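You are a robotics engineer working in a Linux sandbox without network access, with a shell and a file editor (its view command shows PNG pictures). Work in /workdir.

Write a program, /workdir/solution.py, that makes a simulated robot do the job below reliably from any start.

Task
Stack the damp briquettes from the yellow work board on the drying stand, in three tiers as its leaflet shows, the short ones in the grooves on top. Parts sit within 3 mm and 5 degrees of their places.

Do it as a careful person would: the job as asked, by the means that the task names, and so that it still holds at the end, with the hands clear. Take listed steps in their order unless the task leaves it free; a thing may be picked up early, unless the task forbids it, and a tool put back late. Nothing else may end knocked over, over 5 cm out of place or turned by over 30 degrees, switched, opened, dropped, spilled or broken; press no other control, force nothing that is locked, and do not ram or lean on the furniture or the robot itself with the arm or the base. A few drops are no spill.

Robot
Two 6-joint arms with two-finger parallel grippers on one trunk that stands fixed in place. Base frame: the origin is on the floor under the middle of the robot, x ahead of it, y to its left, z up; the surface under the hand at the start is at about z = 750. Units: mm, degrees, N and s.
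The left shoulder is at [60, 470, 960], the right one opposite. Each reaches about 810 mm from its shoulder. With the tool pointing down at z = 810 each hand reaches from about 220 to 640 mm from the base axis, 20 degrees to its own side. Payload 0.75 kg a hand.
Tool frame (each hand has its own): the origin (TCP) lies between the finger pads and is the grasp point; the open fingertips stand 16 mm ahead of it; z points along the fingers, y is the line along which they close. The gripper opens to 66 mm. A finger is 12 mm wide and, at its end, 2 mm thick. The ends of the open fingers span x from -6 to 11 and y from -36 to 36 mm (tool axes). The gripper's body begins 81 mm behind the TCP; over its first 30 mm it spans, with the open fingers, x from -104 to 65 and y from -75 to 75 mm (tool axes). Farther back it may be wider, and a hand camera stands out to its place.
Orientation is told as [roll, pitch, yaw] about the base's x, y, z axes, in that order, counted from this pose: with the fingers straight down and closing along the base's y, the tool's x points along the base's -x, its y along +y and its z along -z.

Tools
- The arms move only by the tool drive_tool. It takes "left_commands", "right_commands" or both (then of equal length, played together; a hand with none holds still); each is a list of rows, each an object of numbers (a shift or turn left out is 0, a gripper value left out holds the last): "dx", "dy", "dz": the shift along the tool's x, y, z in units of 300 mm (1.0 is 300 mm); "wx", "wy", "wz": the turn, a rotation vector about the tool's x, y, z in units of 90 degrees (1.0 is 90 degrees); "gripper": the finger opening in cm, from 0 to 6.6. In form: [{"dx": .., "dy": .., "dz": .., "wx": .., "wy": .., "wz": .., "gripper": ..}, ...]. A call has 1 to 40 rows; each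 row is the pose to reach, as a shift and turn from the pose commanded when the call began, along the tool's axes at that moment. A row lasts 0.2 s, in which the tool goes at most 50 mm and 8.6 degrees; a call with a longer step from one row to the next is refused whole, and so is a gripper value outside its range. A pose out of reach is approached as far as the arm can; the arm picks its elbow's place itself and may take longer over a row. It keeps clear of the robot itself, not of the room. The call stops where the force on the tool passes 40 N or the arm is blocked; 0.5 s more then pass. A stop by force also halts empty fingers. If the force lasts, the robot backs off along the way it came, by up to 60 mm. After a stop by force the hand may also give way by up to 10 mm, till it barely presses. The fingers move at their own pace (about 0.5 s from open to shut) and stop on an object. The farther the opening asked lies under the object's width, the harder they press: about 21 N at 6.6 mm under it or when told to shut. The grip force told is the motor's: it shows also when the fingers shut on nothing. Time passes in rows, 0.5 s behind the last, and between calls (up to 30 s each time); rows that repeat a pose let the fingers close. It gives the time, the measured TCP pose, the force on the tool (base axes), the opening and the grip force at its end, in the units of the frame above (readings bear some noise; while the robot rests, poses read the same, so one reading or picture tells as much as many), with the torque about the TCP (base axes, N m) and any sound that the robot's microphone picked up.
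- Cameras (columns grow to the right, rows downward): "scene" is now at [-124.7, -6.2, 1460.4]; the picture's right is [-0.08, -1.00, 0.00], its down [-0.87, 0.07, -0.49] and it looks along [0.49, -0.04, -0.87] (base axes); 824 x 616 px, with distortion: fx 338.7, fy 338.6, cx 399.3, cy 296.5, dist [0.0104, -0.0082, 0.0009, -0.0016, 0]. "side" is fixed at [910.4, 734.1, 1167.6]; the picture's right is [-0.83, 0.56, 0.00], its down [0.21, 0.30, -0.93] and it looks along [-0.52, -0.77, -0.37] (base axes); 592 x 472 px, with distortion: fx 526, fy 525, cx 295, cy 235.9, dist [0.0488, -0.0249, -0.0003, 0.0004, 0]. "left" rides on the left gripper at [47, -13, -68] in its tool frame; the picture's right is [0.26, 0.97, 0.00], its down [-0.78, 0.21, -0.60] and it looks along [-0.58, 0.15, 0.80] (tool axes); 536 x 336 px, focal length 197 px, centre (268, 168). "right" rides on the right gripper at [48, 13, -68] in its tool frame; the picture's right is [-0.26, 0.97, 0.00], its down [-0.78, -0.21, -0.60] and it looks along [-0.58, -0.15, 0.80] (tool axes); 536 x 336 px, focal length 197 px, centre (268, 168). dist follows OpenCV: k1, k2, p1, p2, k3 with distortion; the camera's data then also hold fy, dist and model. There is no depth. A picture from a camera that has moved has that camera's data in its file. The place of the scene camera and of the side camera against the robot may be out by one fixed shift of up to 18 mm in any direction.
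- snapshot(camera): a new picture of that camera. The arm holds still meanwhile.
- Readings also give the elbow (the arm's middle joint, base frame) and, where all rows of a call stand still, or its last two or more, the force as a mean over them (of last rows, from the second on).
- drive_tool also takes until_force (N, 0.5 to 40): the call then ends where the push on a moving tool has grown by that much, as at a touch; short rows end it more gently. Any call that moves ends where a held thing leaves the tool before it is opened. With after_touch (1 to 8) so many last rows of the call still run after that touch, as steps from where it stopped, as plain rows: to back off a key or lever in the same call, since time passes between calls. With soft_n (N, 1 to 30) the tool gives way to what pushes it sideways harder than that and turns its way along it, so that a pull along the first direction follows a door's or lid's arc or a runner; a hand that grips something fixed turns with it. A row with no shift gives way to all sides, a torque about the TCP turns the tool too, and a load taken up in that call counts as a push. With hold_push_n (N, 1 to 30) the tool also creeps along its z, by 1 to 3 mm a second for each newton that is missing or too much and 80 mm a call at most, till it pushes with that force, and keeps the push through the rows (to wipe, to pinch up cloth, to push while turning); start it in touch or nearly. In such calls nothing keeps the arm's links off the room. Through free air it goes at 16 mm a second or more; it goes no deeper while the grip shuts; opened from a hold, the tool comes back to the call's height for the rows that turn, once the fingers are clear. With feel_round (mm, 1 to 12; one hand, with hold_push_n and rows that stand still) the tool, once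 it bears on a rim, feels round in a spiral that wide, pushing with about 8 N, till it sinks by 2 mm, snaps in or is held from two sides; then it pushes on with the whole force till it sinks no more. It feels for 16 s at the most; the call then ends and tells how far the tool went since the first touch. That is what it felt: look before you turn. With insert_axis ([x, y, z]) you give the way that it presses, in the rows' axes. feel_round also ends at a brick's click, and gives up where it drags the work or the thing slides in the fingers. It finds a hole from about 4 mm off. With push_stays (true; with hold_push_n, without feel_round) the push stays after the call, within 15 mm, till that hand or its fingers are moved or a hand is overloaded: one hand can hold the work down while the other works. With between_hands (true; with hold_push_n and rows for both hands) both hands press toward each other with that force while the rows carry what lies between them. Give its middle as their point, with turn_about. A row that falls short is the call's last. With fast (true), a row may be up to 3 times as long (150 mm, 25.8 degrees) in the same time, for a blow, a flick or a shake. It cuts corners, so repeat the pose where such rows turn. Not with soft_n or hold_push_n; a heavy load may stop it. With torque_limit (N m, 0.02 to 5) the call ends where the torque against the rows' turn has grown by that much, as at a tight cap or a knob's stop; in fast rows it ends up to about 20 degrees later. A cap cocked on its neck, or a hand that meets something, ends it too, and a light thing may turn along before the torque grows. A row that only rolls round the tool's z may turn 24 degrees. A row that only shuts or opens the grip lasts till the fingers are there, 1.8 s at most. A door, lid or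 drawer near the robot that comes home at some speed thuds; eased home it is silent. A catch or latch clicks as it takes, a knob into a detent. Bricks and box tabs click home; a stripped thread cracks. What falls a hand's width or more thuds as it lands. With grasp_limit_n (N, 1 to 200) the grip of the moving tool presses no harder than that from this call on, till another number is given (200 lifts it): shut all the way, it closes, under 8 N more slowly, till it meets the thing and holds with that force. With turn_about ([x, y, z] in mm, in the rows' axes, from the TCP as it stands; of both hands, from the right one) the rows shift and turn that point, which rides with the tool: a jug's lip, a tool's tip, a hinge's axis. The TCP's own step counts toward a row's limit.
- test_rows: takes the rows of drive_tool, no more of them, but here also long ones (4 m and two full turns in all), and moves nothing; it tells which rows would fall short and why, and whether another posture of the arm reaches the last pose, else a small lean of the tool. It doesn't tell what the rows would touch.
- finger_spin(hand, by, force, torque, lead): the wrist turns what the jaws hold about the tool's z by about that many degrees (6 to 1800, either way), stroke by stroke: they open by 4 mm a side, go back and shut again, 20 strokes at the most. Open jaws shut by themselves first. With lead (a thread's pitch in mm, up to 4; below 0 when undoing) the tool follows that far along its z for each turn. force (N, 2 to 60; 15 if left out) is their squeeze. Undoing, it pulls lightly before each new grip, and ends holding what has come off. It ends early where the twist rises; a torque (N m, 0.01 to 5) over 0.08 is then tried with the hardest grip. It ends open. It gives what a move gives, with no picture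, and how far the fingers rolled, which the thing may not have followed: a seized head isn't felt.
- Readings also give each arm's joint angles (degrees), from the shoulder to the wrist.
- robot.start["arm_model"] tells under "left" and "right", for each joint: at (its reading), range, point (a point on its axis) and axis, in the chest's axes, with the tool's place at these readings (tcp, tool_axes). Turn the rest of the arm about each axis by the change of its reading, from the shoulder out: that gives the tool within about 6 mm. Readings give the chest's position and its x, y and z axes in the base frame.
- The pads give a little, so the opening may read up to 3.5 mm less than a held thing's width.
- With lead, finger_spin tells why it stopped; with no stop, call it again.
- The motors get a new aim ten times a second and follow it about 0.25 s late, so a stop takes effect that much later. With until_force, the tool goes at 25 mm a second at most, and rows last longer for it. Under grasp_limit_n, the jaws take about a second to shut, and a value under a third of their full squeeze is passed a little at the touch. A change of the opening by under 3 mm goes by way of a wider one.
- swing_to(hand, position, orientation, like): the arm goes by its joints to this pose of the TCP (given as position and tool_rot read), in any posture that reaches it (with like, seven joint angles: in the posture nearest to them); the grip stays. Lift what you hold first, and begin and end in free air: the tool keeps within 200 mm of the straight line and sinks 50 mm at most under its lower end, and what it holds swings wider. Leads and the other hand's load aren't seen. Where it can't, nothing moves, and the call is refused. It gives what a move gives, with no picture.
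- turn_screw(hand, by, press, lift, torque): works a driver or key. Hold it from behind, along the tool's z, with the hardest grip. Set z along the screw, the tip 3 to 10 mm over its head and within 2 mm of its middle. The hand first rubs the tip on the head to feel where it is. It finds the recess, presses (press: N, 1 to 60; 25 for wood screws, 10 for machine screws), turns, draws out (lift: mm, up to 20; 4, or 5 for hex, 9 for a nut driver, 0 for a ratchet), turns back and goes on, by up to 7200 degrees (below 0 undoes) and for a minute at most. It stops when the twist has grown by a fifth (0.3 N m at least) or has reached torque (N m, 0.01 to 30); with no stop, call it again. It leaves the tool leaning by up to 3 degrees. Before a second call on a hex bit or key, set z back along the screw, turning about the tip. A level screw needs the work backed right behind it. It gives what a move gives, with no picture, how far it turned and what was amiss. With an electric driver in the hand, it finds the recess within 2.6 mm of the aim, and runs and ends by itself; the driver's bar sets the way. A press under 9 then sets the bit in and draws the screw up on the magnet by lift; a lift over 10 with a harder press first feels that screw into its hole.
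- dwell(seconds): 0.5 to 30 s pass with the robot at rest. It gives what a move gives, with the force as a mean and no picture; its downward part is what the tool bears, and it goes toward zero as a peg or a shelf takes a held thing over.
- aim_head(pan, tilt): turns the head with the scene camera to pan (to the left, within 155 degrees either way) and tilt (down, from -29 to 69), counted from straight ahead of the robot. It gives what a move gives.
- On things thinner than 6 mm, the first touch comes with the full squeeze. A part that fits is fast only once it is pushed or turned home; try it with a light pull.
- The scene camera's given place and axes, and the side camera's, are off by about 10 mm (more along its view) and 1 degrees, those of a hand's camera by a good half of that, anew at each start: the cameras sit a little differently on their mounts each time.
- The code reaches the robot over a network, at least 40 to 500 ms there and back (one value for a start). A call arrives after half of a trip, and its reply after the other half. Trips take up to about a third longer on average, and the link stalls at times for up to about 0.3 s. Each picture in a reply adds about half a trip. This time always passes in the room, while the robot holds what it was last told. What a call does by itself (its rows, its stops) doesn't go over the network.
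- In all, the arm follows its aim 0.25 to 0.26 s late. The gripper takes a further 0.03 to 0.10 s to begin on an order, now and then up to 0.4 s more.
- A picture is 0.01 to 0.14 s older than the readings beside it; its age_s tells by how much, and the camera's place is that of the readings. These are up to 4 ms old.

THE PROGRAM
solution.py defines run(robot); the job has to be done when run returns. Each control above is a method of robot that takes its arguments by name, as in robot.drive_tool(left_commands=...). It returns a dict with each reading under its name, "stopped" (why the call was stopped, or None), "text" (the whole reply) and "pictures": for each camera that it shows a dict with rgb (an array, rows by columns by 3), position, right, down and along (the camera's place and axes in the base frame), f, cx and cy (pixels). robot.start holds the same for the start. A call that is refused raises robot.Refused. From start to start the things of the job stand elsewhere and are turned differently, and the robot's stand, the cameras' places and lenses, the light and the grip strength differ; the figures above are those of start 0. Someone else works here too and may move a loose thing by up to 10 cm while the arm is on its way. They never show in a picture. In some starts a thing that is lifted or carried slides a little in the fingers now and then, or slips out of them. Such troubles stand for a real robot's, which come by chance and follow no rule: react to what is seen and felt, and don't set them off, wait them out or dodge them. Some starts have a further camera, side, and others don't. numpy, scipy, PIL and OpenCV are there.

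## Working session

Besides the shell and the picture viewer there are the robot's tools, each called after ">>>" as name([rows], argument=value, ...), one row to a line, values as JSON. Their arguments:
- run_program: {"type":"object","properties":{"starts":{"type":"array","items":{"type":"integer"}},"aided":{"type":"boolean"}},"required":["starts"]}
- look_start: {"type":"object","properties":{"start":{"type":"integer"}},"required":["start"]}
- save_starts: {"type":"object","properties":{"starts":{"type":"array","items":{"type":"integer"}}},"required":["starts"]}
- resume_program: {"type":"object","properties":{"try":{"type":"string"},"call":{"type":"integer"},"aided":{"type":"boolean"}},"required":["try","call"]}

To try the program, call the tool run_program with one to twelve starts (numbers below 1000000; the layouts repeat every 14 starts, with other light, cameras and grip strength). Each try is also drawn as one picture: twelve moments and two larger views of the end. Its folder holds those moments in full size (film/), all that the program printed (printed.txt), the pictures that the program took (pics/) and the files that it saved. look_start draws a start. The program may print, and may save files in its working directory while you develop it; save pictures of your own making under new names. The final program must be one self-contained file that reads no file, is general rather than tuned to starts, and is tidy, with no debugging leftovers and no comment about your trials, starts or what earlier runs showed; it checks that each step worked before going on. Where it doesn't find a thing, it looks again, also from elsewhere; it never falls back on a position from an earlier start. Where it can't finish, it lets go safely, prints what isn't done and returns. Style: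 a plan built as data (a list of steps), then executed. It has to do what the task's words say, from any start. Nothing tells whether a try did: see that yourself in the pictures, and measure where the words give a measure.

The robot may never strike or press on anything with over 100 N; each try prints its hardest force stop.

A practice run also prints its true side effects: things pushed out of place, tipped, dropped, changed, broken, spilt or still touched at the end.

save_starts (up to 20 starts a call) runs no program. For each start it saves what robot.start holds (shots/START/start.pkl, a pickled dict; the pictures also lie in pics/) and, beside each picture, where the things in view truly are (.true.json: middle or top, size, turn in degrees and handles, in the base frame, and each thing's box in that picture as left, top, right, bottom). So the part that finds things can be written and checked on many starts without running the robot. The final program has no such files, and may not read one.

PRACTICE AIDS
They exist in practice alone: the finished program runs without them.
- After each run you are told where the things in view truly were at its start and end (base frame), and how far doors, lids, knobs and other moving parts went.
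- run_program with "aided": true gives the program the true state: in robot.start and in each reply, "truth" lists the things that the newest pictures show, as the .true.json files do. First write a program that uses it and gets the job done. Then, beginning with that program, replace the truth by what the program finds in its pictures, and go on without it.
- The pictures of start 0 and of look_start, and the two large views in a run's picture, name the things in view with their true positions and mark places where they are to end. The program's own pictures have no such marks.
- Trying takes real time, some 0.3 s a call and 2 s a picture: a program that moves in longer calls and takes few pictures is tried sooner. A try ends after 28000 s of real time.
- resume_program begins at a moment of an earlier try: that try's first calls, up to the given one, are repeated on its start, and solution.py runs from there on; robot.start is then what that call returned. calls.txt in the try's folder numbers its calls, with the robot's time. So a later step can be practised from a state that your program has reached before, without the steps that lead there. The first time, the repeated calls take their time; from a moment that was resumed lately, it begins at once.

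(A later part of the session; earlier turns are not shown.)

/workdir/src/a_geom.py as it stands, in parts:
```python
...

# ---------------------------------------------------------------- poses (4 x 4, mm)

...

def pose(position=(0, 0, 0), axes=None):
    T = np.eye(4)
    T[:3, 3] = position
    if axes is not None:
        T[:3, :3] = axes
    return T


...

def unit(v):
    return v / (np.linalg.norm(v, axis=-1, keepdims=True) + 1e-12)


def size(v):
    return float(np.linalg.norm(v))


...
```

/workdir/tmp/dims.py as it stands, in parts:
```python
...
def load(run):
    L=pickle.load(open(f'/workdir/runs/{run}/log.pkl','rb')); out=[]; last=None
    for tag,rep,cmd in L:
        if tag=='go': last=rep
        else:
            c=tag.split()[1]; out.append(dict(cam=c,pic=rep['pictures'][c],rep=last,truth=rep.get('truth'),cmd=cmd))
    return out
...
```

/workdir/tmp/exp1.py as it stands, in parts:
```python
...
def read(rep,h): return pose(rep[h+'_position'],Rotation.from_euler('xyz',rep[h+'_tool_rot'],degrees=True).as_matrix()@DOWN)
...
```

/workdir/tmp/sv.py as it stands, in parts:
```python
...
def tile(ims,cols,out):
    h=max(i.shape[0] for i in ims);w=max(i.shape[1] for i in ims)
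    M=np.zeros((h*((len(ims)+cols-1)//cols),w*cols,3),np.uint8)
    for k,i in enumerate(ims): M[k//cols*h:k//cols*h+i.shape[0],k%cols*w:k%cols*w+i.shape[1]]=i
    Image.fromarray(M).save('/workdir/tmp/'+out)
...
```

```bash
cd /workdir && cat src/d_arm.py src/e_world.py tmp/sv.py tmp/t2.py tmp/dims.py
```

```text
# ---------------------------------------------------------------- the arms


class Linkage:
    """One arm's kinematics: waist, shoulder, elbow and a three-joint wrist."""

    def __init__(self, start, hand):
        model = start["arm_model"][hand]
        chest = pose(start["chest position"], np.array(start["chest axes"], float).T)
        real = [i for i, axis in enumerate(model["axis"]) if any(axis)]
        self.points = apply(chest, np.array(model["point"])[real])
        self.axes = unit(np.array(model["axis"])[real] @ chest[:3, :3].T)
        self.home, self.range = np.array(model["at"])[real], np.array(model["range"])[real]
        tool_axes = Rotation.from_matrix(np.array(model["tool_axes"]).T).as_matrix()
        self.tool = chest @ pose(model["tcp"], tool_axes)
        self.shoulder, elbow, wrist = self.points[[1, 2, 4]]
        self.upper, self.fore = size(elbow - self.shoulder), size(wrist - elbow)
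        self.hand = size(self.tool[:3, 3] - wrist)

    def forward(self, joints):
        """The tool's pose, and how it steps (base axes) for each degree of each joint."""
        T, points, axes = np.eye(4), [], []
        turns = Rotation.from_rotvec(self.axes * (joints - self.home)[:, None], degrees=True).as_matrix()
        for point, axis, R in zip(self.points, self.axes, turns):
            points.append(apply(T, point))
            axes.append(T[:3, :3] @ axis)
            T = T @ pose(point - R @ point, R)
        T, axes = T @ self.tool, np.array(axes)
        return T, np.c_[np.radians(np.cross(axes, T[:3, 3] - np.array(points))), axes].T

    def solve(self, T, joints=None):
        """The joint angles for a pose, starting from given ones."""
        joints = np.array(self.home if joints is None else joints, float)
        for _ in range(40):
            now, rates = self.forward(joints)
            error = np.r_[T[:3, 3] - now[:3, 3], turn_of(T[:3, :3] @ now[:3, :3].T)]
            if np.abs(error).max() < 0.005:
                break
            change = np.linalg.solve(rates.T @ rates + 1e-4 * np.eye(6), rates.T @ error)
            joints += change * min(1, 20 / np.abs(change).max())
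        return joints


# ---------------------------------------------------------------- what lies where

COUNTS = {LONG: 12, SHORT: 3, RAIL: 4}
ON_FEET = np.eye(4)
ON_SIDE = pose((0, -35, 13), turn(X, -90))       # a rail that lies on its side, in the frame of its footprint
FLAT = np.array([5, 5, 0.01, 0.01, 0.01, 3])     # slack of a thing that can only slide about
SEARCHED_MARGIN = 190                            # parts are looked for up to this far off the board


class Trouble(Exception):
    """A step did not work out."""


def upright(body):
    """Whether a part rests the way it is to be stacked."""
    return body.pose[2, 2] > 0.9 if body.shape is RAIL else abs(body.pose[2, 0]) < 0.5


class World:
    """The fixtures and the parts, as far as they have been seen."""

    def __init__(self, view):
        yellow, orange = view.likeness(YELLOW), view.likeness(ORANGE)
        board = find_one(view, np.maximum(yellow, 0) - np.maximum(orange, 0), BOARD, BOARD_TOP,
                         range(-90, 90, 10), near=np.array([450, 0]), within=400)
        if board is None or board.fill < 0.15:
            raise Trouble("the work board is not in view")
        self.board, self.table = Body(BOARD, board.pose), Body(TABLE, shifted(board.pose, (TABLE_TOP - BOARD_TOP) * Z))
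        self.platform, self.parts = Body(PLATFORM, pose()), []
        self.stand = Body(STAND, self.find_stand(view))
        self.clutter = []
        self.level(view, (24, 10, 5), 2.5)
        self.clutter = self.find_clutter(view)
        self.survey(view)
        self.level(view, (5, 4), 1)

    @property
    def bodies(self):
        return [self.stand, self.board, self.table, self.platform] + self.clutter + self.parts

    def loose(self, shape=None):
        return [p for p in self.parts if p.place is None and shape in (None, p.shape)]

    def missing(self, shape):
        return COUNTS[shape] - sum(p.shape is shape for p in self.parts)

    def find_stand(self, view):
        image = np.maximum(view.likeness(BLUE), 0) - np.maximum(view.likeness(YELLOW), 0)
        stand = find_one(view, image, STAND, BOARD_TOP, range(-180, 0, 10), near=self.board.at, within=250)
        if stand is None or stand.fill < 0.1:
            raise Trouble("the drying stand is not in view")
        return stand.pose

    def level(self, view, spans, scale):
        """Set the camera's height and tilt by the board and what stands on it."""
        self.board.slack = self.stand.slack = FLAT * scale
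        self.give_slack(self.parts)
        fit(view, self.bodies, [self.stand, self.board] + self.parts, np.diag([0, 0, 6, 0.6, 0.6, 0]) ** 2 * scale ** 2,
            pose(self.board.at), spans=spans)
        self.board.slack = self.stand.slack = None
        self.table.pose = shifted(self.board.pose, (TABLE_TOP - BOARD_TOP) * Z)

    def find_clutter(self, view):
        """The leaflet, and a bin at each end of the board where there is no bare table."""
        clutter, orange = [], view.likeness(ORANGE)
        for side in (-1, 1):
            strip = apply(self.board.pose, [(x, side * (BOARD_HALF[1] + y), -9) for x in range(-150, 151, 30)
                                            for y in (40, 70, 100)])
            if (view.sample(orange, view.project(strip)[None]) > 0).mean() < 0.1:
                clutter.append(Body(BIN, self.table.pose @ pose((0, side * (BOARD_HALF[1] + 160), 0))))
        white = view.likeness(WHITE)
        white[:] = np.maximum(white, 0) - np.maximum(orange, 0) * 2
        leaflet = find_one(view, white, LEAFLET, TABLE_TOP, range(-60, 61, 10), near=self.board.at, within=900)
        return clutter + ([Body(LEAFLET, leaflet.pose)] if leaflet is not None and leaflet.fill > 0.4 else [])

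    def over_board(self, points, margin=0.0):
        return (np.abs(apply(inverse(self.board.pose), points)[..., :2]) < BOARD_HALF + margin).all(-1)

    def resting(self, shape, spot, angle, stance=ON_FEET):
        """The pose of a part that rests on the board, on the table or across the board's edge."""
        along = np.array([-PEG_AT, PEG_AT]) if shape is RAIL else np.linspace(-1, 1, 9) * shape.corners[:, 0].max()
        level = pose((*spot[:2], 0), turn(Z, angle))
        ground = np.where(self.over_board(apply(level, np.outer(along, X))), BOARD_TOP, TABLE_TOP)
        slopes = np.linspace(-0.25, 0.25, 51)
        heights = (ground - np.outer(slopes, along)).max(1) + np.abs(slopes)
        k = heights.argmin()
        lean = pose((0, 0, heights[k] + (0 if shape is RAIL else RADIUS)), turn(Y, -np.degrees(slopes[k])))
        return level @ lean @ stance

    def give_slack(self, parts):
        """Loose parts may slide; at the board's edge they may also lean."""
        for part in parts:
            corners = apply(part.pose, part.shape.hull.corners)
            at_edge = self.over_board(corners, 6).any() and not self.over_board(corners).all()
            rise, lean = (2.5, 4) if at_edge else (0.4, 0.4)
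            if part.shape is not RAIL:
                part.slack = np.array([4, 4, rise, 0.01, lean, 4])
            elif upright(part):
                part.slack = np.array([4, 4, rise, lean, lean / 4, 2])
            else:
                part.slack = np.array([4, rise, 4, lean + 2, 2, lean / 4])

    def unexplained(self, view, material, others):
        """Where the picture shows this material, other than on things that are known."""
        image = view.likeness(material)
        for body in others:
            if body.shape not in (BOARD, TABLE):
                blank(view, image, body)
        return image

    def spots(self, view, image, height, pitch):
        """Points of a grid over the work area round which the image marks something."""
        far = BOARD_HALF + SEARCHED_MARGIN
        grid = np.mgrid[-far[0]:far[0]:pitch, -far[1]:far[1]:pitch].reshape(2, -1).T
        grid = apply(self.board.pose, np.c_[grid, np.full(len(grid), height)])
        pixels = view.project(grid[:, None] + np.mgrid[-4:5, -4:5, 0:1].reshape(3, -1).T * pitch / 8)
        solid = cv2.erode((image > 0).astype(np.float32), None)
        return grid[(view.sample(solid, pixels) * view.shows(pixels)).sum(1) > 2]

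    def settled(self, view, find, stance):
        """A found part, moved along the line of sight to where it can rest."""
        middle = find.shape.corners.mean(0)
        pixel = view.project(apply(find.pose, middle))[None]
        above = apply(stance, middle)[2] + (0 if find.shape is RAIL else RADIUS)
        spot = view.onto(pixel, BOARD_TOP + above)[0]
        if not self.over_board(spot):
            spot = view.onto(pixel, TABLE_TOP + above)[0]
        spot -= turn(Z, heading(find.pose)) @ apply(stance, middle)
        return Body(find.shape, self.resting(find.shape, spot, heading(find.pose), stance))

    def in_work_area(self, points):
        beyond = np.maximum(np.abs(apply(inverse(self.board.pose), points)[..., :2]) - BOARD_HALF, 0)
        return np.linalg.norm(beyond, axis=-1) < SEARCHED_MARGIN

    def has_room(self, part):
        """Whether a part would not stick deep in something that is known."""
        others = [b for b in self.bodies if b is not part and b.shape not in (BOARD, TABLE, LEAFLET)]
        return (gaps(apply(part.pose, part.shape.probes), others) < -4).mean() < 0.08

    def admit(self, view, finds, stance, covers):
        """Fit new finds to the picture's edges, and keep those that bear that out."""
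        new = [self.settled(view, find, stance) for find in finds]
        if new:
            self.give_slack(new)
            fit(view, self.bodies + covers + new, new, spans=(10, 5, 4))
        for part, find in zip(new, finds):
            part.find = find
            if part.support > 0.5 and part.seen > 8 and self.in_work_area(part.at) and self.has_room(part):
                self.parts.append(part)
            else:
                REJ.append(part)

    def discover(self, view, shapes, material, headings, stance, covers):
        """Add the parts of these shapes that the picture shows and that are not yet known."""
        image = self.unexplained(view, material, self.bodies + covers)
        guesses = [(shape, self.resting(shape, spot, angle, stance))
                   for spot in self.spots(view, image, RADIUS, 70) for shape in shapes for angle in headings]
        self.admit(view, search(view, image, guesses, 40, 0.45), stance, covers)

    def discover_standing_rails(self, view, covers):
        """Add a rail between each two pegs, dark reddish spots on wood, that have wood between them."""
        wood = self.unexplained(view, WOOD, self.bodies + covers)
        width = int(22 * view.f[0] / size(view.pose[:3, 3] - self.stand.at)) | 1
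        green, disc = view.rgb[..., 1], cv2.getStructuringElement(cv2.MORPH_ELLIPSE, (width, width))
        dip = cv2.GaussianBlur(cv2.morphologyEx(green, cv2.MORPH_CLOSE, disc) - green, (0, 0), width / 8)
        marked = (dip == cv2.dilate(dip, disc)) & (dip > 0.3 * green) & (tint_of(view.rgb)[..., 0] > 0.07)
        marked &= cv2.blur(np.maximum(wood, 0), (width, width)) > 0.15
        pegs = view.onto(np.argwhere(marked)[:, ::-1], BOARD_TOP + TIER + 5)
        templates = []
        for a, b in itertools.combinations(pegs[self.in_work_area(pegs)], 2):
            if abs(size(b - a) - 2 * PEG_AT) < 12:
                angle = np.degrees(np.arctan2(b[1] - a[1], b[0] - a[0]))
                templates.append(Template(view, RAIL, pose((a + b) / 2 - (TIER + 5) * Z, turn(Z, angle)), 3))
        finds = []
        while templates and len(finds) < self.missing(RAIL):
            find = max((t.best(wood) for t in templates), key=lambda f: f.score)
            if find.fill < 0.1:
                break
            finds.append(find)
            blank(view, wood, find, grow=0)
            templates = [t for t in templates if np.abs(apply(inverse(find.pose), t.pose[:3, 3])[:2] / (200, 22)).max() > 1]
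        self.admit(view, finds, ON_FEET, covers)

    def survey(self, view, covers=()):
        """Follow the loose parts, forget those that are gone, and add those that are new."""
        loose, covers = self.loose(), list(covers)
        if loose:
            self.give_slack(loose)
            fit(view, self.bodies + covers, loose, spans=(6, 4))
            self.parts = [p for p in self.parts if p not in loose or p.support > 0.45 or p.seen < 8]
        if self.missing(RAIL) > 0:
            self.discover_standing_rails(view, covers)
        if self.missing(RAIL) > 0:
            self.discover(view, [RAIL], WOOD, range(-180, 180, 6), ON_SIDE, covers)
        self.discover(view, [LONG, SHORT], COAL, range(-90, 90, 12), ON_FEET, covers)


REJ = []
import pickle, time, json
from PIL import Image
for m in ('a_geom','b_shapes','c_view','c2_search','e_world'): exec(open(f'/workdir/src/{m}.py').read())
np.set_printoptions(linewidth=200,suppress=True,precision=2)
def survey_pic(st):
    if st in (2,4,7,8,13):
        return [r for t,r,c in pickle.load(open(f'/workdir/runs/005_start{st}/log.pkl','rb')) if t.startswith('snap scene')][0]['pictures']['scene']
    return [r for t,h,c,r in pickle.load(open(f'/workdir/runs/006_start{st}/log.pkl','rb'))[1] if t=='survey'][0]['pictures']['scene']
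def tile(ims,cols,out):
    h=max(i.shape[0] for i in ims);w=max(i.shape[1] for i in ims)
    M=np.zeros((h*((len(ims)+cols-1)//cols),w*cols,3),np.uint8)
    for k,i in enumerate(ims): M[k//cols*h:k//cols*h+i.shape[0],k%cols*w:k%cols*w+i.shape[1]]=i
    Image.fromarray(M).save('/workdir/tmp/'+out)
def truth(st):
    T={}
    for c in ['scene','left','right','side']:
        for t in json.load(open(f'/workdir/shots/{st}/pics/000_{c}.true.json'))['things']: T[(t['name'],tuple(t['centre']))]=t
    r0=min(k[1] for k in T if 'rail' in k[0])
    return (r0[0]-104,r0[1]),[(n,np.array(c),t['yaw']) for (n,c),t in sorted(T.items())]
def draw(view,bodies,wanted,k=2,crop=None):
    im=cv2.resize(np.clip(view.rgb,0,255).astype(np.uint8),None,fx=k,fy=k,interpolation=cv2.INTER_CUBIC)
    e=visible_edges(view,bodies,wanted,pitch=3)
    for p,s,b in zip(e.pixel,e.sides,e.body):
        q=(p+.5)*k-.5
        cv2.circle(im,(int(q[0]*8),int(q[1]*8)),7,((0,255,255) if bodies[b].shape is SHORT else (0,255,0)) if s[0]!=s[1] else (255,0,255),-1,cv2.LINE_AA,3)
    if crop: im=im[int(crop[1]*k):int(crop[3]*k),int(crop[0]*k):int(crop[2]*k)]
    return im
def true_bodies(st):
    (sx,sy),T=truth(st)
    B=[Body(STAND,pose((sx,sy,759),turn(Z,-90))),Body(BOARD,pose((sx+95,sy,759))),Body(TABLE,pose((sx+95,sy,750)))]
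    for n,c,yaw in T:
        if 'rail' in n:
            if c[2]>770: B.append(Body(RAIL,pose(c-(0,0,35),turn(Z,yaw))))
            else: B.append(Body(RAIL,pose(c,turn(Z,yaw))@pose(axes=turn(X,-90))@pose((0,0,-35))))
        else: B.append(Body(LONG,pose(c+(0,0,.5),turn(Z,yaw))))
    return B
import sys
from sv import *
import sv
P=pickle.load(open('surveys.pkl','rb')); ims=[]
for st in map(int,sys.argv[1:]):
    REJ.clear(); t=time.time(); v=View(P[st]); w=World(v); t=time.time()-t
    TB=true_bodies(st); to_true=TB[0].pose@inverse(w.stand.pose)
    s='%d %.0fs n=%s '%(st,t,[sum(p.shape is k for p in w.parts) for k in(LONG,SHORT,RAIL)]); used=set(); E=[]
    for b in TB[3:]:
        c=[(size(apply(to_true,p.at)-b.at),i) for i,p in enumerate(w.parts) if p.shape is b.shape]; d,i=min(c)
        if d>11: s+=' MISS %s%s(%.0f)'%(b.shape.name[:4],b.at.round(),d)
        if d<20: used.add(i); E.append(d)
    s+=' err %.1f/%.1f minsup %.2f minfill %.2f'%(np.mean(E),np.max(E),min(w.parts[i].support for i in used),min(w.parts[i].find.fill for i in used if w.parts[i].shape is RAIL))
    for i,p in enumerate(w.parts):
        if i not in used: s+='\n    %s %s %.0f s%.2f f%.2f c%.2f'%(p.shape.name[:5],apply(to_true,p.at).round(),heading(to_true@p.pose),p.support,p.find.fill,p.find.crowd) if p.shape is not SHORT else ''
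    for p in REJ: s+='\n    rej %s %s s%.2f n%d f%.2f c%.2f %s'%(p.shape.name[:5],apply(to_true,p.at).round(),p.support,p.seen,p.find.fill,p.find.crowd,getattr(p,'pegs',''))
    print(s)
    ims.append(draw(v,w.bodies,w.parts,k=1.5,crop=(200,160,680,410)))
tile(ims[:4],2,'m1.png')
import sys; sys.path.insert(0,'/workdir/src')
exec(open('/workdir/src/a_geom.py').read()); exec(open('/workdir/src/c_view.py').read())
import pickle
from PIL import Image
D=dict(peg_x=121,leg=13,leg_h=56,peg_r=6,peg_h=15,peg_c=3,peg_r2=4.3,beam=7,under=34,notch=44,peak=58,pitch=50,
 plate_x=145,plate_y=50,plate_h=12,rail_y=26,base_top=26,base_under=12,base_notch=16,base_peak=30,
 bl=42.5,br=17,bc=3,br2=14,board_x0=-70,board_x1=270,board_y0=-320,board_y1=320,end_x=108,end_h=49)
def rail_solids(D,y,z0,top,under,notch,peak):
    s=[]
    for e in(-1,1):
        x=e*D['peg_x']; l=D['leg']
        s.append(box((x-l,y-l,z0),(x+l,y+l,top),WOOD))
        s.append(lathe([(0,D['peg_r']),(D['peg_h']-D['peg_c'],D['peg_r']),(D['peg_h'],D['peg_r2'])],PEG,pose((x,y,top)),12))
    b=D['beam'];x=D['peg_x']-D['leg'];p=D['pitch']
    s.append(box((-x,y-b,under),(x,y+b,notch),WOOD))
    for k in(-1,0,1):
        s.append(Solid([[(k*p-p/2,v,notch),(k*p+p/2,v,notch),(k*p,v,peak)] for v in(y-b,y+b)],WOOD))
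    for e in(-1,1):
        s.append(Solid([[(e*1.5*p,v,notch),(e*x,v,notch),(e*x,v,notch+D['end_h']-44),(e*2*p,v,peak)] for v in(y-b,y+b)],WOOD))
    return s
def shapes(D):
    rail=Shape('rail',rail_solids(D,0,0,D['leg_h'],D['under'],D['notch'],D['peak']))
    st=[box((-D['plate_x'],-D['plate_y'],0),(D['plate_x'],D['plate_y'],D['plate_h']),BLUE)]
    for e in(-1,1): st+=rail_solids(D,e*D['rail_y'],D['plate_h'],D['base_top'],D['plate_h'],D['base_notch'],D['base_peak'])
    l=D['bl']
    long=Shape('long',[lathe([(-l,D['br2']),(-l+D['bc'],D['br']),(l-D['bc'],D['br']),(l,D['br2'])],COAL,pose(axes=turn(Y,90)),20)])
    board=Shape('board',[box((D['board_x0'],D['board_y0'],-9),(D['board_x1'],D['board_y1'],0),YELLOW,5)])
    table=Shape('table',[box((-100,-700,-40),(650,700,-9),ORANGE,1e3)])
    return dict(rail=rail,stand=Shape('stand',st),long=long,board=board,table=table)
def finger(side,F=None):
    F=F or FD
    return Shape('finger',[Solid([[(F['xn%d'%k],0,z),(F['xf%d'%k],0,z),(F['xfo%d'%k],side*F['yo%d'%k],z),(F['xno%d'%k],side*F['yo%d'%k],z)] for k,z in enumerate((F['z0'],-45))],FINGER)])
FD=dict(z0=16,xn0=3,xf0=-3,xfo0=-3,xno0=3,yo0=2,xn1=18,xf1=-18,xfo1=-18,xno1=18,yo1=25)
def tool_of(rep,h): return pose(rep[h+'_position'],Rotation.from_euler('xyz',rep[h+'_tool_rot'],degrees=True).as_matrix()@DOWN)
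def load(run):
    L=pickle.load(open(f'/workdir/runs/{run}/log.pkl','rb')); out=[]; last=None
    for tag,rep,cmd in L:
        if tag=='go': last=rep
        else:
            c=tag.split()[1]; out.append(dict(cam=c,pic=rep['pictures'][c],rep=last,truth=rep.get('truth'),cmd=cmd))
    return out
def truth_bodies(S,start):
    import json
    T={}
    for c in ['scene','left','right','side']:
        for t in json.load(open(f'/workdir/shots/{start}/pics/000_{c}.true.json'))['things']: T[(t['name'],tuple(t['centre']))]=t
    B=[]
    r0=min(k[1] for k in T if 'rail' in k[0]); sx,sy=r0[0]-108,r0[1]
    for (n,c),t in sorted(T.items()):
        if 'rail' in n:
            if t['foot_top_z'][1]-t['foot_top_z'][0]<40: continue
            B.append(Body(S['rail'],pose((c[0],c[1],t['foot_top_z'][0]),turn(Z,t['yaw']))))
        else: B.append(Body(S['long'],pose(np.array(c)+(0,0,.4),turn(Z,t['yaw']))))
    return [Body(S['stand'],pose((sx,sy,759),turn(Z,-90))),Body(S['board'],pose((sx,sy,759))),Body(S['table'],pose((sx,sy,759)))]+B
def draw(view,bodies,wanted,k=2,crop=None):
    im=cv2.resize(np.clip(view.rgb,0,255).astype(np.uint8),None,fx=k,fy=k,interpolation=cv2.INTER_CUBIC)
    e=visible_edges(view,bodies,wanted,pitch=3)
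    for p,s in zip(e.pixel,e.sides):
        q=(p+.5)*k-.5
        cv2.circle(im,(int(q[0]*8),int(q[1]*8)),8,(0,255,0) if s[0]!=s[1] else (255,0,255),-1,cv2.LINE_AA,3)
    if crop: im=im[crop[1]*k:crop[3]*k,crop[0]*k:crop[2]*k]
    return im
def tile(ims,cols,out):
    h=max(i.shape[0] for i in ims);w=max(i.shape[1] for i in ims)
    M=np.zeros((h*((len(ims)+cols-1)//cols),w*cols,3),np.uint8)
    for k,i in enumerate(ims): M[k//cols*h:k//cols*h+i.shape[0],k%cols*w:k%cols*w+i.shape[1]]=i
    Image.fromarray(M).save('/workdir/tmp/'+out)
def fingers(s,FS):
    T=tool_of(s['rep'],s['cam']); w=s['rep'][s['cam']+'_gripper_width']
    return [Body(FS[e],T@pose((0,e*w/2,0))) for e in(-1,1)]
def finger(side):
    def ring(z,xf,xn,yi,yo): return [(xn,side*yi,z),(xf,side*yi,z),(xf,side*yo,z),(xn,side*yo,z)]
    return Shape('finger',[Solid([ring(16,-1.1,8.7,-.1,1.4),ring(-14,-12.2,14.8,3,14.3)],FINGER,spacing=1.0),
       Solid([ring(-14,-12.2,14.8,3,14.3),ring(-66,-33,27,5,50)],FINGER,spacing=1e3)])
def rail_solids(D,y,z0,top,under,notch,peak):
    s=[]
    for e in(-1,1):
        x=e*D['peg_x']; l=D['leg']
        s.append(box((x-l,y-l,z0),(x+l,y+l,top),WOOD))
        s.append(lathe([(0,D['peg_r']),(D['peg_h']-D['peg_c'],D['peg_r']),(D['peg_h'],D['peg_r2'])],PEG,pose((x,y,top)),12))
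    b=D['beam'];x=D['peg_x']-D['leg'];p=D['pitch'];t=D['tooth']
    s.append(box((-x,y-b,under),(x,y+b,notch),WOOD))
    for k in(-1,0,1):
        s.append(Solid([[(k*p-t,v,notch),(k*p+t,v,notch),(k*p,v,peak)] for v in(y-b,y+b)],WOOD))
    for e in(-1,1):
        s.append(Solid([[(e*D['end0'],v,notch),(e*D['end_x'],v,notch),(e*D['end_x'],v,notch+D['end_h'])] for v in(y-b,y+b)],WOOD))
    return s
```

```bash
cd /workdir && cat tmp/kin.py tmp/kin2.py tmp/calf.py tmp/exp1.py; sed -n 1,60p tmp/base.py; python3 -c "
import pickle
s=pickle.load(open('shots/0/start.pkl','rb'))
print({k:(v if k not in('pictures','text','truth') else '...') for k,v in s.items()})
print(s['pictures']['left'].keys(), s['pictures']['scene'].keys())
"
```

```text
from dims import *
np.set_printoptions(linewidth=200,suppress=True,precision=1)
M=pickle.load(open('mounts.pkl','rb')); poses=pickle.load(open('poses.pkl','rb')); k=0; out={}
for j,st in enumerate((2,4,7,8,13)):
    for s in load(f'005_start{st}'):
        P=poses[k]; k+=1; v=View(s['pic'])
        if s['cam']=='scene':
            print(st,'scene',P[:3,3]-v.pose[:3,3],turn_of(P[:3,:3]@v.pose[:3,:3].T)); continue
        T=tool_of(s['rep'],s['cam']); mount=inverse(T)@v.pose@step_pose(M[2*j+(s['cam']=='right')])
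        Tt=P@inverse(mount)
        out.setdefault((st,s['cam']),[]).append((T,Tt,s['rep'][s['cam']+'_joint angles'],P,v.pose,s['cmd'][s['cam']]))
        if st in(2,4,13): print(st,s['cam'][0],T[:3,3].round(0),'dp',Tt[:3,3]-T[:3,3],'dr',turn_of(Tt[:3,:3]@T[:3,:3].T),'lag',T[:3,3]-s['cmd'][s['cam']][0])
pickle.dump(out,open('kin.pkl','wb'))
from sv import *
exec(open('/workdir/src/d_arm.py').read())
from scipy.optimize import minimize
D=pickle.load(open('kin.pkl','rb')); G=[]
for (st,h),L in D.items():
    K=Linkage(pickle.load(open(f'../shots/{st}/start.pkl','rb')),h); Bs=[];es=[]
    for T,Tt,j,*_ in L:
        q=K.solve(T,np.delete(j,2)); _,J=K.forward(q); R=T[:3,:3]; w=T[:3,3]-K.hand*R[:,2]
        sag=np.c_[J[:,1]*size((w-K.shoulder)[:2])/500,J[:,2]*np.sin(np.radians(q[1]+q[2])),J[:,4]*(R[:,2]@unit((w-K.shoulder)*(1,1,0)))]
        Bs.append(np.c_[J,sag,np.kron(np.eye(2),R)]); es.append(np.r_[Tt[:3,3]-T[:3,3],turn_of(Tt[:3,:3]@R.T)])
    G.append((np.vstack(Bs),np.concatenate(es)))
def nll(x,show=False):
    s=np.exp(x); pr=np.r_[s[:6],s[6:9],[s[9]]*3,[s[10]]*3]; t=0
    for B,e in G:
        C=B@np.diag(pr**2)@B.T+np.diag(np.tile([s[11]]*3+[s[12]]*3,len(e)//6)**2); a=np.linalg.solve(C,e)
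        t+=e@a+np.linalg.slogdet(C)[1]
        if show: print((pr**2*(B.T@a)).round(1))
    return t
r=minimize(nll,np.zeros(13),method='L-BFGS-B',bounds=[(-4,3)]*13); print(np.exp(r.x).round(2)); nll(r.x,True)
from dims import *
groups=[]
for st in (2,4,7,8,13):
    P=load(f'005_start{st}')
    for h in('left','right'): groups.append([s for s in P if s['cam']==h])
for st in range(14):
    if st in (2,4,7,8,13): continue
    d=pickle.load(open(f'../shots/{st}/start.pkl','rb'))
    for h in('left','right'): groups.append([dict(cam=h,pic=d['pictures'][h],rep=d)])
def finger2(side,F):
    return Shape('finger',[Solid([[(F['xn%d'%k],side*F['yi%d'%k],z),(F['xf%d'%k],side*F['yi%d'%k],z),(F['xf%d'%k],side*F['yo%d'%k],z),(F['xn%d'%k],side*F['yo%d'%k],z)] for k,z in enumerate((16,-14))],FINGER,spacing=1.0)])
F=dict(xn0=7.5,xf0=-2.5,yo0=1.0,xn1=13.8,xf1=-8.5,yo1=14,yi0=0,yi1=0)
K=list(F); M=np.zeros((len(groups),6)); sl=np.array([5,5,5,.4,.4,.4])
FS={e:finger2(e,F) for e in(-1,1)}
for gi,G in enumerate(groups):
    for s in G: s['v']=View(s['pic']); s['p0']=s['v'].pose.copy()
    s=G[0]; B=fingers(s,FS); fit(s['v'],B,B,sl,spans=(45,14,6,4)); M[gi]=step_of(inverse(s['p0'])@s['v'].pose)
    print(M[gi].round(1),[round(b.support,2) for b in B],end=' | ' if gi%2==0 else '\n')
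for it,span in enumerate((10,10,6,6,4,4,4,4)):
    FS={e:finger2(e,F) for e in(-1,1)}
    dF={k:{e:finger2(e,{**F,k:F[k]+1e-4}) for e in(-1,1)} for k in K}
    n=len(K)+6*len(groups); H=np.zeros((n,n)); g=np.zeros(n); res=[]; ims=[]
    for gi,G in enumerate(groups):
        for s in G:
            v=s['v']
            v.pose=s['p0']@step_pose(M[gi]); B=fingers(s,FS)
            e=visible_edges(v,B,B)
            loc=np.array([B[b].shape.edges[r,:3] for b,r in zip(e.body,e.row)])
            e=Edges(*[a[loc[:,2]>-13.5] for a in e])
            st,ex=edge_evidence(v,e,span); off=np.arange(-span,span+1)
            pk=(st**2*np.exp(-off**2/(2*span**2))).argmax(1); i=np.arange(len(pk)); r=ex[i,pk]; w=st[i,pk]**2/(1+(r/(span/3))**2)**2
            J=np.zeros((len(r),n)); J[:,len(K)+6*gi:len(K)+6*gi+6]=-pixel_rates(v,e,v.pose)
            for j,k in enumerate(K):
                for b,side in enumerate((-1,1)):
                    m=e.body==b; P2=apply(B[b].pose,dF[k][side].edges[e.row[m],:3])
                    J[m,j]=((v.project(P2)-e.pixel[m])*e.across[m]).sum(1)/1e-4
            H+=J.T@(J*w[:,None])/3; g+=J.T@(w*r)/3; res+=list(r[st[i,pk]>.5])
            if it==7 and (gi in(0,4,5) and s is G[1] or gi in (2,) and s is G[2] or gi in (4,9) and s is G[0]): ims.append(draw(v,B,B,k=2,crop=(110,70,430,250)))
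    pr=np.r_[np.full(len(K),.01),np.tile(sl**-2.,len(groups))]; g[len(K):]-=(M/sl**2).ravel()
    d=np.linalg.solve(H+np.diag(pr),g)
    for j,k in enumerate(K): F[k]+=d[j]
    M+=d[len(K):].reshape(-1,6)
    print(span,np.median(np.abs(res)).round(2),{k:round(float(F[k]),1) for k in K})
print(M.mean(0).round(2),M.std(0).round(2),np.abs(M).max(0).round(1)); tile(ims,3,'m1.png')
pickle.dump(M,open('mounts.pkl','wb'))

import pickle
def read(rep,h): return pose(rep[h+'_position'],Rotation.from_euler('xyz',rep[h+'_tool_rot'],degrees=True).as_matrix()@DOWN)
def run(robot):
    LOG=[]; st=robot.start
    try:
        cmd={h:read(st,h) for h in('left','right')}; K={h:Linkage(st,h) for h in cmd}
        def send(h,poses,tag):
            rows=[dict(zip(('dx','dy','dz','wx','wy','wz'),map(float,step_of(inverse(cmd[h])@T)/(300,300,300,90,90,90)))) for T in poses]
            rep=robot.drive_tool(**{h+'_commands':rows}); cmd[h]=poses[-1]
            LOG.append((tag,h,cmd[h],rep)); return rep
        def line(h,T,tag):
            s=step_of(inverse(cmd[h])@T); n=int(max(size(s[:3])/40,size(s[3:])/8))+1
            return send(h,[cmd[h]@step_pose(s*(i+1)/n) for i in range(n)],tag)
        for h,p in(('left',(260,620,1080)),('right',(240,-620,1100))):
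            line(h,pose((*cmd[h][:2,3],p[2]),DOWN),'up'); line(h,pose(p,DOWN),'park')
            rep=robot.swing_to(hand=h,position=list(p),orientation=[0,0,0]); cmd[h]=pose(p,DOWN); LOG.append(('swing',h,cmd[h],rep))
        robot.aim_head(pan=5,tilt=54); LOG.append(('survey',None,None,robot.snapshot(camera='scene')))
        h='left'
        for p in ((300,250,960),(340,60,960)):
            line(h,pose(p,DOWN),'go'); q0=K[h].solve(cmd[h])
            for sign in (1,-1):
                d=np.array([1,1,-1,1,1,1])*sign
                send(h,[K[h].forward(q0-d*3)[0]]*2,'pre')
                send(h,[K[h].forward(q0)[0]],'step%+d'%sign)
                for t in (.5,1,4): LOG.append(('dwell%g'%t,h,cmd[h],robot.dwell(seconds=t)))
                for a in (.2,.4,0,-.4,-.8): send(h,[K[h].forward(q0+d*a)[0]],'a%+.1f'%(a*sign))
    finally:
        pickle.dump((st['arm_model'],LOG),open('log.pkl','wb'))
import numpy as np, pickle, time
from scipy.spatial.transform import Rotation as Rot
R0=np.diag([-1.,1.,-1.])
def rpy2R(r): return Rot.from_euler('xyz',r,degrees=True).as_matrix()@R0
def R2rpy(R): return Rot.from_matrix(R@R0.T).as_euler('xyz',degrees=True)
LOG=[]
class Dev:
    def __init__(s,robot):
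        s.r=robot; s.last=robot.start
        s.cmd={h:(np.array(s.last[h+'_position'],float),rpy2R(s.last[h+'_tool_rot'])) for h in('left','right')}
    def meas(s,h): return np.array(s.last[h+'_position'],float),rpy2R(s.last[h+'_tool_rot'])
    def rec(s,tag,rep):
        s.last=rep
        LOG.append((tag,{k:v for k,v in rep.items()},{h:(s.cmd[h][0].copy(),s.cmd[h][1].copy()) for h in s.cmd}))
        return rep
    def go(s,h,p,R=None,g=None,step=40,hold=0,**kw):
        p0,Ra=s.cmd[h]; p=np.array(p,float)
        if R is None: R=Ra
        R=np.array(R,float)
        if R.shape==(3,): R=rpy2R(R)
        d=Ra.T@(p-p0); w=Rot.from_matrix(Ra.T@R).as_rotvec(degrees=True)
        n=int(max(1,np.ceil(np.linalg.norm(d)/step),np.ceil(np.linalg.norm(w)/8)))
        rows=[]
        for i in list(range(1,n+1))+[n]*hold:
            t=i/n
            row=dict(zip(('dx','dy','dz','wx','wy','wz'),[float(v) for v in list(d*t/300)+list(w*t/90)]))
            if g is not None: row['gripper']=g/10
            rows.append(row)
        rep=s.r.drive_tool(**{h+'_commands':rows},**kw)
        s.cmd[h]=(p,R); s.rec('go',rep)
        m,Rm=s.meas(h)
        print(h,'cmd',p.round(1),R2rpy(R).round(1),'err',(m-p).round(1),Rot.from_matrix(Rm@R.T).as_rotvec(degrees=True).round(1),'F',rep[h+'_wrist_force'],'w',rep[h+'_gripper_width'],rep[h+'_finger_force'],'t',rep['clock'],rep['stopped'],list(rep['pictures']))
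        return rep
    def snap(s,c,tag=''):
        rep=s.r.snapshot(camera=c)
        LOG.append(('snap '+c+' '+tag,dict(rep),dict(s.cmd))); return rep
    def save(s): pickle.dump(LOG,open('log.pkl','wb'))
    def fine(s,h,p,R,n=2,**kw):
        p=np.array(p,float); R=np.array(R,float)
        if R.shape==(3,): R=rpy2R(R)
        s.go(h,p,R,**kw)
        for i in range(n):
            m,Rm=s.meas(h)
            s.go(h,s.cmd[h][0]+(p-m),R@Rm.T@s.cmd[h][1])
{'stopped': None, 'text': '...', 'clock': 0.0, 'left_position': [327.7, 130.9, 997.0], 'left_tool_rot': [0.7, 0.5, -0.2], 'left_wrist_force': [1.3, -1.1, -0.4], 'left_wrist_torque': [0.02, -0.03, -0.01], 'left_gripper_width': 66.1, 'left_finger_force': 0.1, 'left_joint angles': [51.7, 15.5, 0.0, 81.6, 0.0, 83.9, 51.4], 'left_elbow': [144.9, 362.1, 1232.9], 'right_position': [333.5, -114.5, 1043.8], 'right_tool_rot': [-0.8, 0.6, 0.3], 'right_wrist_force': [-0.2, 0.7, -0.4], 'right_wrist_torque': [0.02, 0.02, -0.01], 'right_gripper_width': 66.1, 'right_finger_force': 0.0, 'right_joint angles': [52.4, 18.7, 0.0, 67.8, 0.0, 94.6, 52.1], 'right_elbow': [153.1, -348.8, 1225.1], 'chest position': [0.1, -0.1, 960.0], 'chest axes': [[1.0, 0.0, 0.0], [0.0, 1.0, 0.0], [0.0, 0.0, 1.0]], 'head pan, tilt': [-4.3, 60.4], 'pictures': '...', 'arm_model': {'left': {'at': [51.7, 15.45, 0.01, 81.57, 0.02, 83.86, 51.43], 'range': [[-175.0, 175.0], [-104.0, 70.0], [0.0, 0.0], [2.0, 178.0], [-175.0, 175.0], [-105.0, 126.0], [-175.0, 175.0]], 'point': [[60.0, 470.0, -48.0], [60.0, 470.0, 0.0], [60.0, 470.0, 0.0], [145.1, 362.2, 273.3], [268.1, 206.4, 248.8], [329.6, 128.5, 236.6], [328.6, 129.8, 131.9]], 'axis': [[0.0, 0.0, -1.0], [0.7848, 0.6198, 0.0], [0.0, 0.0, 0.0], [0.7848, 0.6198, 0.0], [-0.6151, 0.7789, 0.1223], [0.7848, 0.6198, -0.0004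], [0.0099, -0.0119, 0.9999]], 'slides': [False, False, False, False, False, False, False], 'tcp': [327.7, 130.9, 36.9], 'tool_axes': [[-1.0, 0.0039, 0.0092], [0.004, 0.9999, 0.0118], [-0.0091, 0.0119, -0.9999]]}, 'right': {'at': [52.43, 18.7, 0.0, 67.76, 0.0, 94.56, 52.12], 'range': [[-175.0, 175.0], [-104.0, 70.0], [0.0, 0.0], [2.0, 178.0], [-175.0, 175.0], [-105.0, 126.0], [-175.0, 175.0]], 'point': [[60.0, -470.0, -48.0], [60.0, -470.0, 0.0], [60.0, -470.0, 0.0], [153.0, -349.1, 265.1], [274.8, -190.8, 277.4], [335.6, -111.7, 283.6], [334.5, -113.2, 178.9]], 'axis': [[0.0, 0.0, 1.0], [-0.7926, 0.6097, 0.0], [0.0, 0.0, 0.0], [-0.7926, 0.6097, 0.0], [0.6086, 0.7911, 0.0617], [-0.7926, 0.6097, 0.0], [-0.0109, -0.0141, -0.9998]], 'slides': [False, False, False, False, False, False, False], 'tcp': [333.5, -114.5, 83.9], 'tool_axes': [[-0.9999, -0.0045, 0.0101], [-0.0046, 0.9999, -0.0141], [-0.0101, -0.0141, -0.9999]]}}}
dict_keys(['position', 'right', 'down', 'along', 'f', 'cx', 'cy', 'age_s', 'rgb']) dict_keys(['position', 'right', 'down', 'along', 'f', 'cx', 'cy', 'fy', 'dist', 'model', 'age_s', 'rgb'])
```

View /workdir/start0/pics/000_scene.png

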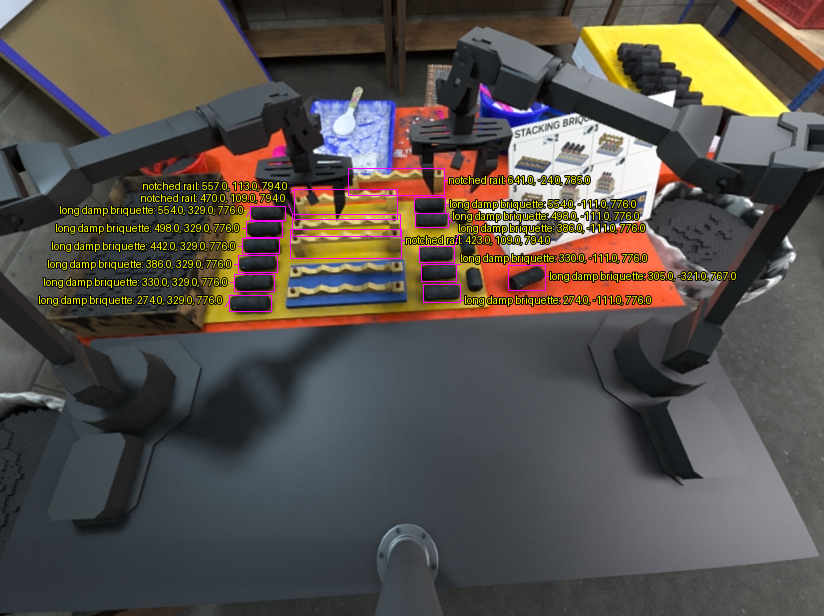

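View /workdir/start0/pics/000_left.png

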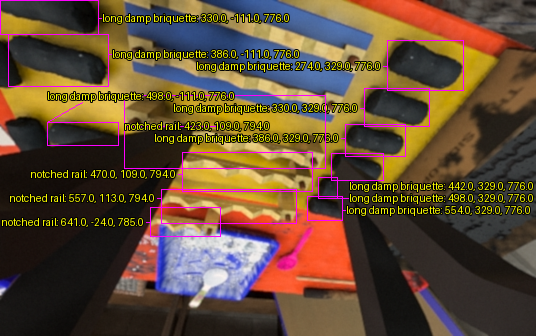

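```bash
cd /workdir && python3 - <<'EOF'
import re
s=open('src/a_geom.py').read()
a=s.index('def pose('); b=s.index('def unit(')
s=s[:a]+'''def pose(position=(0, 0, 0), axes=np.eye(3)):
    position = np.asarray(position, float)
    T = np.zeros(np.broadcast_shapes(position.shape[:-1], axes.shape[:-2]) + (4, 4))
    T[..., :3, :3], T[..., :3, 3], T[..., 3, 3] = axes, position, 1
    return T


def turn(axis, degrees):
    vector = np.asarray(axis, float) * np.asarray(degrees, float)[..., None]
    return Rotation.from_rotvec(vector.reshape(-1, 3), degrees=True).as_matrix().reshape(*vector.shape, 3)


def turned(axis, degrees):
    return pose(axes=turn(axis, degrees))


def turn_of(axes):
    """The rotation vector of a rotation matrix, in degrees."""
    return Rotation.from_matrix(axes.reshape(-1, 3, 3)).as_rotvec(degrees=True).reshape(axes.shape[:-1])


def inverse(T):
    return np.linalg.inv(T)


def apply(T, points):
    shift = T[:3, 3] if T.ndim == 2 else T[..., None, :3, 3]
    return np.asarray(points, float) @ np.swapaxes(T[..., :3, :3], -1, -2) + shift


def shifted(T, by):
    return pose(T[..., :3, 3] + by, T[..., :3, :3])


def step_pose(step):
    """The pose of a step: a shift in mm and a rotation vector in degrees."""
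    return pose(step[..., :3], turn(step[..., 3:], 1))


def step_of(T):
    return np.concatenate([T[..., :3, 3], turn_of(T[..., :3, :3])], -1)


def step_between(A, B):
    """The step from pose A to pose B, along the world's axes."""
    return step_of(pose(B[..., :3, 3] - A[..., :3, 3], B[..., :3, :3] @ np.swapaxes(A[..., :3, :3], -1, -2)))


'''+s[b:]
s=s.replace("# ---------------------------------------------------------------- poses (4 x 4, mm)","# ---------------------------------------------------------------- poses (4 x 4, or arrays of them; mm and degrees)")
open('src/a_geom.py','w').write(s)
for f in ('b_shapes','c2_search','e_world'):
    t=open(f'src/{f}.py').read()
    t=re.sub(r'pose\(axes=turn\((\w), (\w+)\)\)',r'turned(\1, \2)',t)
    open(f'src/{f}.py','w').write(t)
EOF
cat > src/d_arm.py <<'EOF'
# ---------------------------------------------------------------- an arm's kinematics, and the errors of its readings

STRAIGHTEST = 24.0     # the elbow stays bent by at least this much
JOINT_AXES = np.array([Z, Y, Y, Z, Y, Z])


class Linkage:
    """Waist, shoulder, elbow and a three-joint wrist. With all joints at zero the arm would point straight up."""

    def __init__(self, start, hand):
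        model = start["arm_model"][hand]
        real = [i for i, axis in enumerate(model["axis"]) if any(axis)]
        chest = pose(start["chest position"], np.array(start["chest axes"], float).T)
        _, self.shoulder, elbow, _, wrist, _ = apply(chest, np.array(model["point"])[real])
        tool = chest @ pose(model["tcp"], np.array(model["tool_axes"]).T)
        self.upper, self.fore, self.hand = size(elbow - self.shoulder), size(wrist - elbow), size(tool[:3, 3] - wrist)
        zeros = (self.solve(tool) - np.array(model["at"])[real]) * JOINT_AXES[:, 1]
        self.low, self.high = np.array(model["range"])[real].T + zeros

    def links(self, joints):
        """The pose of the far end of each link. The last one is the tool's."""
        T, links = pose(self.shoulder), []
        for k, length in enumerate((0, self.upper, self.fore, 0, 0, self.hand)):
            T = T @ turned(JOINT_AXES[k], joints[..., k]) @ pose(length * Z)
            links.append(T)
        return links

    def forward(self, joints):
        return self.links(joints)[-1]

    def solve(self, T, straightest=0.0):
        """The joints for a pose of the tool. Where that is too far, the wrist stops short of it."""
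        x, y, z = np.moveaxis(T[..., :3, 3] - self.hand * T[..., :3, 2] - self.shoulder, -1, 0)
        cosine = (x * x + y * y + z * z - self.upper ** 2 - self.fore ** 2) / (2 * self.upper * self.fore)
        waist, elbow = np.arctan2(y, x), np.arccos(np.clip(cosine, -1, np.cos(np.radians(straightest))))
        shoulder = (np.arctan2(np.hypot(x, y), z)
                    - np.arctan2(self.fore * np.sin(elbow), self.upper + self.fore * np.cos(elbow)))
        M = turn(Y, -np.degrees(shoulder + elbow)) @ turn(Z, -np.degrees(waist)) @ T[..., :3, :3]
        wrist = (np.arctan2(M[..., 1, 2], M[..., 0, 2]), np.arccos(np.clip(M[..., 2, 2], -1, 1)),
                 np.arctan2(M[..., 2, 1], -M[..., 2, 0]))
        return np.degrees(np.stack([waist, shoulder, elbow, *wrist], -1))

    def loads(self, joints):
        """How hard the hand's weight turns each joint, as a share of the most that it could."""
        _, shoulder, elbow, roll, pitch, _ = np.moveaxis(np.radians(joints), -1, 0)
        out, down = np.sin(shoulder + elbow), -np.cos(shoulder + elbow)
        return np.stack([0 * out, (np.sin(shoulder) + out) / 2, out, down * 0 - out * np.sin(roll) * np.sin(pitch),
                         out * np.cos(roll) * np.cos(pitch) - down * np.sin(pitch), 0 * out], -1)
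EOF
cat > tmp/kin3.py <<'EOF'
from sv import *
exec(open('/workdir/src/d_arm.py').read())
from scipy.optimize import minimize
import scipy; print(scipy.__version__, np.__version__)
D=pickle.load(open('kin.pkl','rb')); G=[]
for (st,h),L in D.items():
    K=Linkage(pickle.load(open(f'../shots/{st}/start.pkl','rb')),h); Bs=[];es=[]
    for T,Tt,j,*_ in L:
        q=K.solve(T); J=(step_between(K.forward(q),K.forward(q+np.eye(6)*1e-3))/1e-3).T; R=T[:3,:3]
        Bs.append(np.c_[J,(J*K.loads(q))[:,1:5],np.kron(np.eye(2),R)]); es.append(step_between(T,Tt))
    G.append((np.vstack(Bs),np.concatenate(es)))
    if st==2: print(h,K.low,K.high,q,j,np.abs(K.forward(q)-T).max())
# check loads against numeric
q=np.array([10,40,60,35,50,20.]); z=lambda q:K.forward(q)[...,2,3]
print(K.loads(q), -(z(q+np.eye(6)*1e-3)-z(q))/np.radians(1e-3)/200)
def nll(x,show=False):
    s=np.exp(x); pr=np.r_[s[:6],s[6:10],[s[10]]*3,[s[11]]*3]; t=0
    for B,e in G:
        C=B@np.diag(pr**2)@B.T+np.diag(np.tile([s[12]]*3+[s[13]]*3,len(e)//6)**2); a=np.linalg.solve(C,e)
        t+=e@a+np.linalg.slogdet(C)[1]
        if show: print((pr**2*(B.T@a)).round(1))
    return t
r=minimize(nll,np.zeros(14),method='L-BFGS-B',bounds=[(-4,3)]*14); print(np.exp(r.x).round(2)); nll(r.x,True)
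s=pickle.load(open(f'../shots/0/start.pkl','rb'))['pictures']['left']; print({k:v for k,v in s.items() if k!='rgb'})
EOF
cd tmp && OMP_NUM_THREADS=1 OPENBLAS_NUM_THREADS=1 python3 kin3.py
```

```text
1.16.1 2.3.5
left [-175.    -92.8    -9.19 -175.   -105.04 -175.  ] [175.    81.2  166.81 175.   125.96 175.  ] [-31.55  25.76 101.36  -0.42  53.62  58.6 ] [31.6, 14.5, 0.0, 112.6, 0.3, 53.6, -58.6] 5.684341886080802e-14
right [-175.    -92.78   -9.22 -175.   -105.04 -175.  ] [175.    81.22 166.78 175.   125.96 175.  ] [ 44.56  37.2   82.94  -0.09  60.49 -45.4 ] [44.6, 26.0, 0.0, 94.1, -0.1, 60.6, -45.4] 2.2737367544323206e-13
[ 0.    0.81  0.98 -0.43  0.39  0.  ] [-0.    2.98  2.   -0.43  0.38 -0.  ]
[0.65 0.67 0.46 1.55 1.76 2.58 0.02 0.82 1.06 0.92 0.72 0.26 0.65 0.09]
[ 0.4  0.  -0.3 -0.5  1.2  1.3  0.  -0.2  0.3  0.3 -0.2  0.4 -0.5  0.4 -0.3  0. ]
[-0.2  0.5 -0.3  0.1  0.9 -1.7  0.  -0.2 -0.  -0.3 -0.1 -0.2 -0.7 -0.2  0.6 -0. ]
[ 0.6  0.9 -0.6 -0.4  3.  -3.4  0.  -1.2  0.9  0.6 -0.7  0.1 -0.7  0.   0.  -0. ]
[-0.5 -1.   0.2  2.  -2.   2.9  0.   1.2 -0.1 -0.   0.8  0.8  1.2 -0.4 -0.3  0. ]
[ 0.2  0.6 -0.5  0.1  1.2  2.4  0.  -0.3  1.9  1.4 -0.5  1.1  0.2  0.3 -0.3  0. ]
[ 0.5 -1.2  0.3  0.7 -2.8  2.7 -0.   1.3  0.7 -0.2  0.3  0.8  0.8  0.1  0.1  0. ]
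[-0.6  0.5 -0.4  2.   0.6 -0.3  0.  -0.2  1.5  1.4 -0.1  0.1 -0.4  0.1  0.1 -0. ]
[-1.5 -0.2  0.   2.8  1.8 -4.2  0.  -0.3 -0.1  0.4 -0.2 -0.5 -0.3 -0.1  0.3 -0. ]
[-0.6  0.3 -0.1  2.7  1.4 -3.3 -0.  -0.4  1.5  1.  -0.6  0.6 -0.1  0.2  0.2 -0. ]
[ 0.4 -0.4 -0.1  0.2 -1.  -0.3 -0.   0.4  0.4 -0.2  0.3  0.5  0.7 -0.2  0.  -0. ]
{'position': array([ 280.9,  118.2, 1065.4]), 'right': array([-0.25,  0.97,  0.01]), 'down': array([0.78, 0.2 , 0.59]), 'along': array([ 0.57,  0.16, -0.81]), 'f': 197.0, 'cx': 268.0, 'cy': 168.0, 'age_s': 0.048}
```

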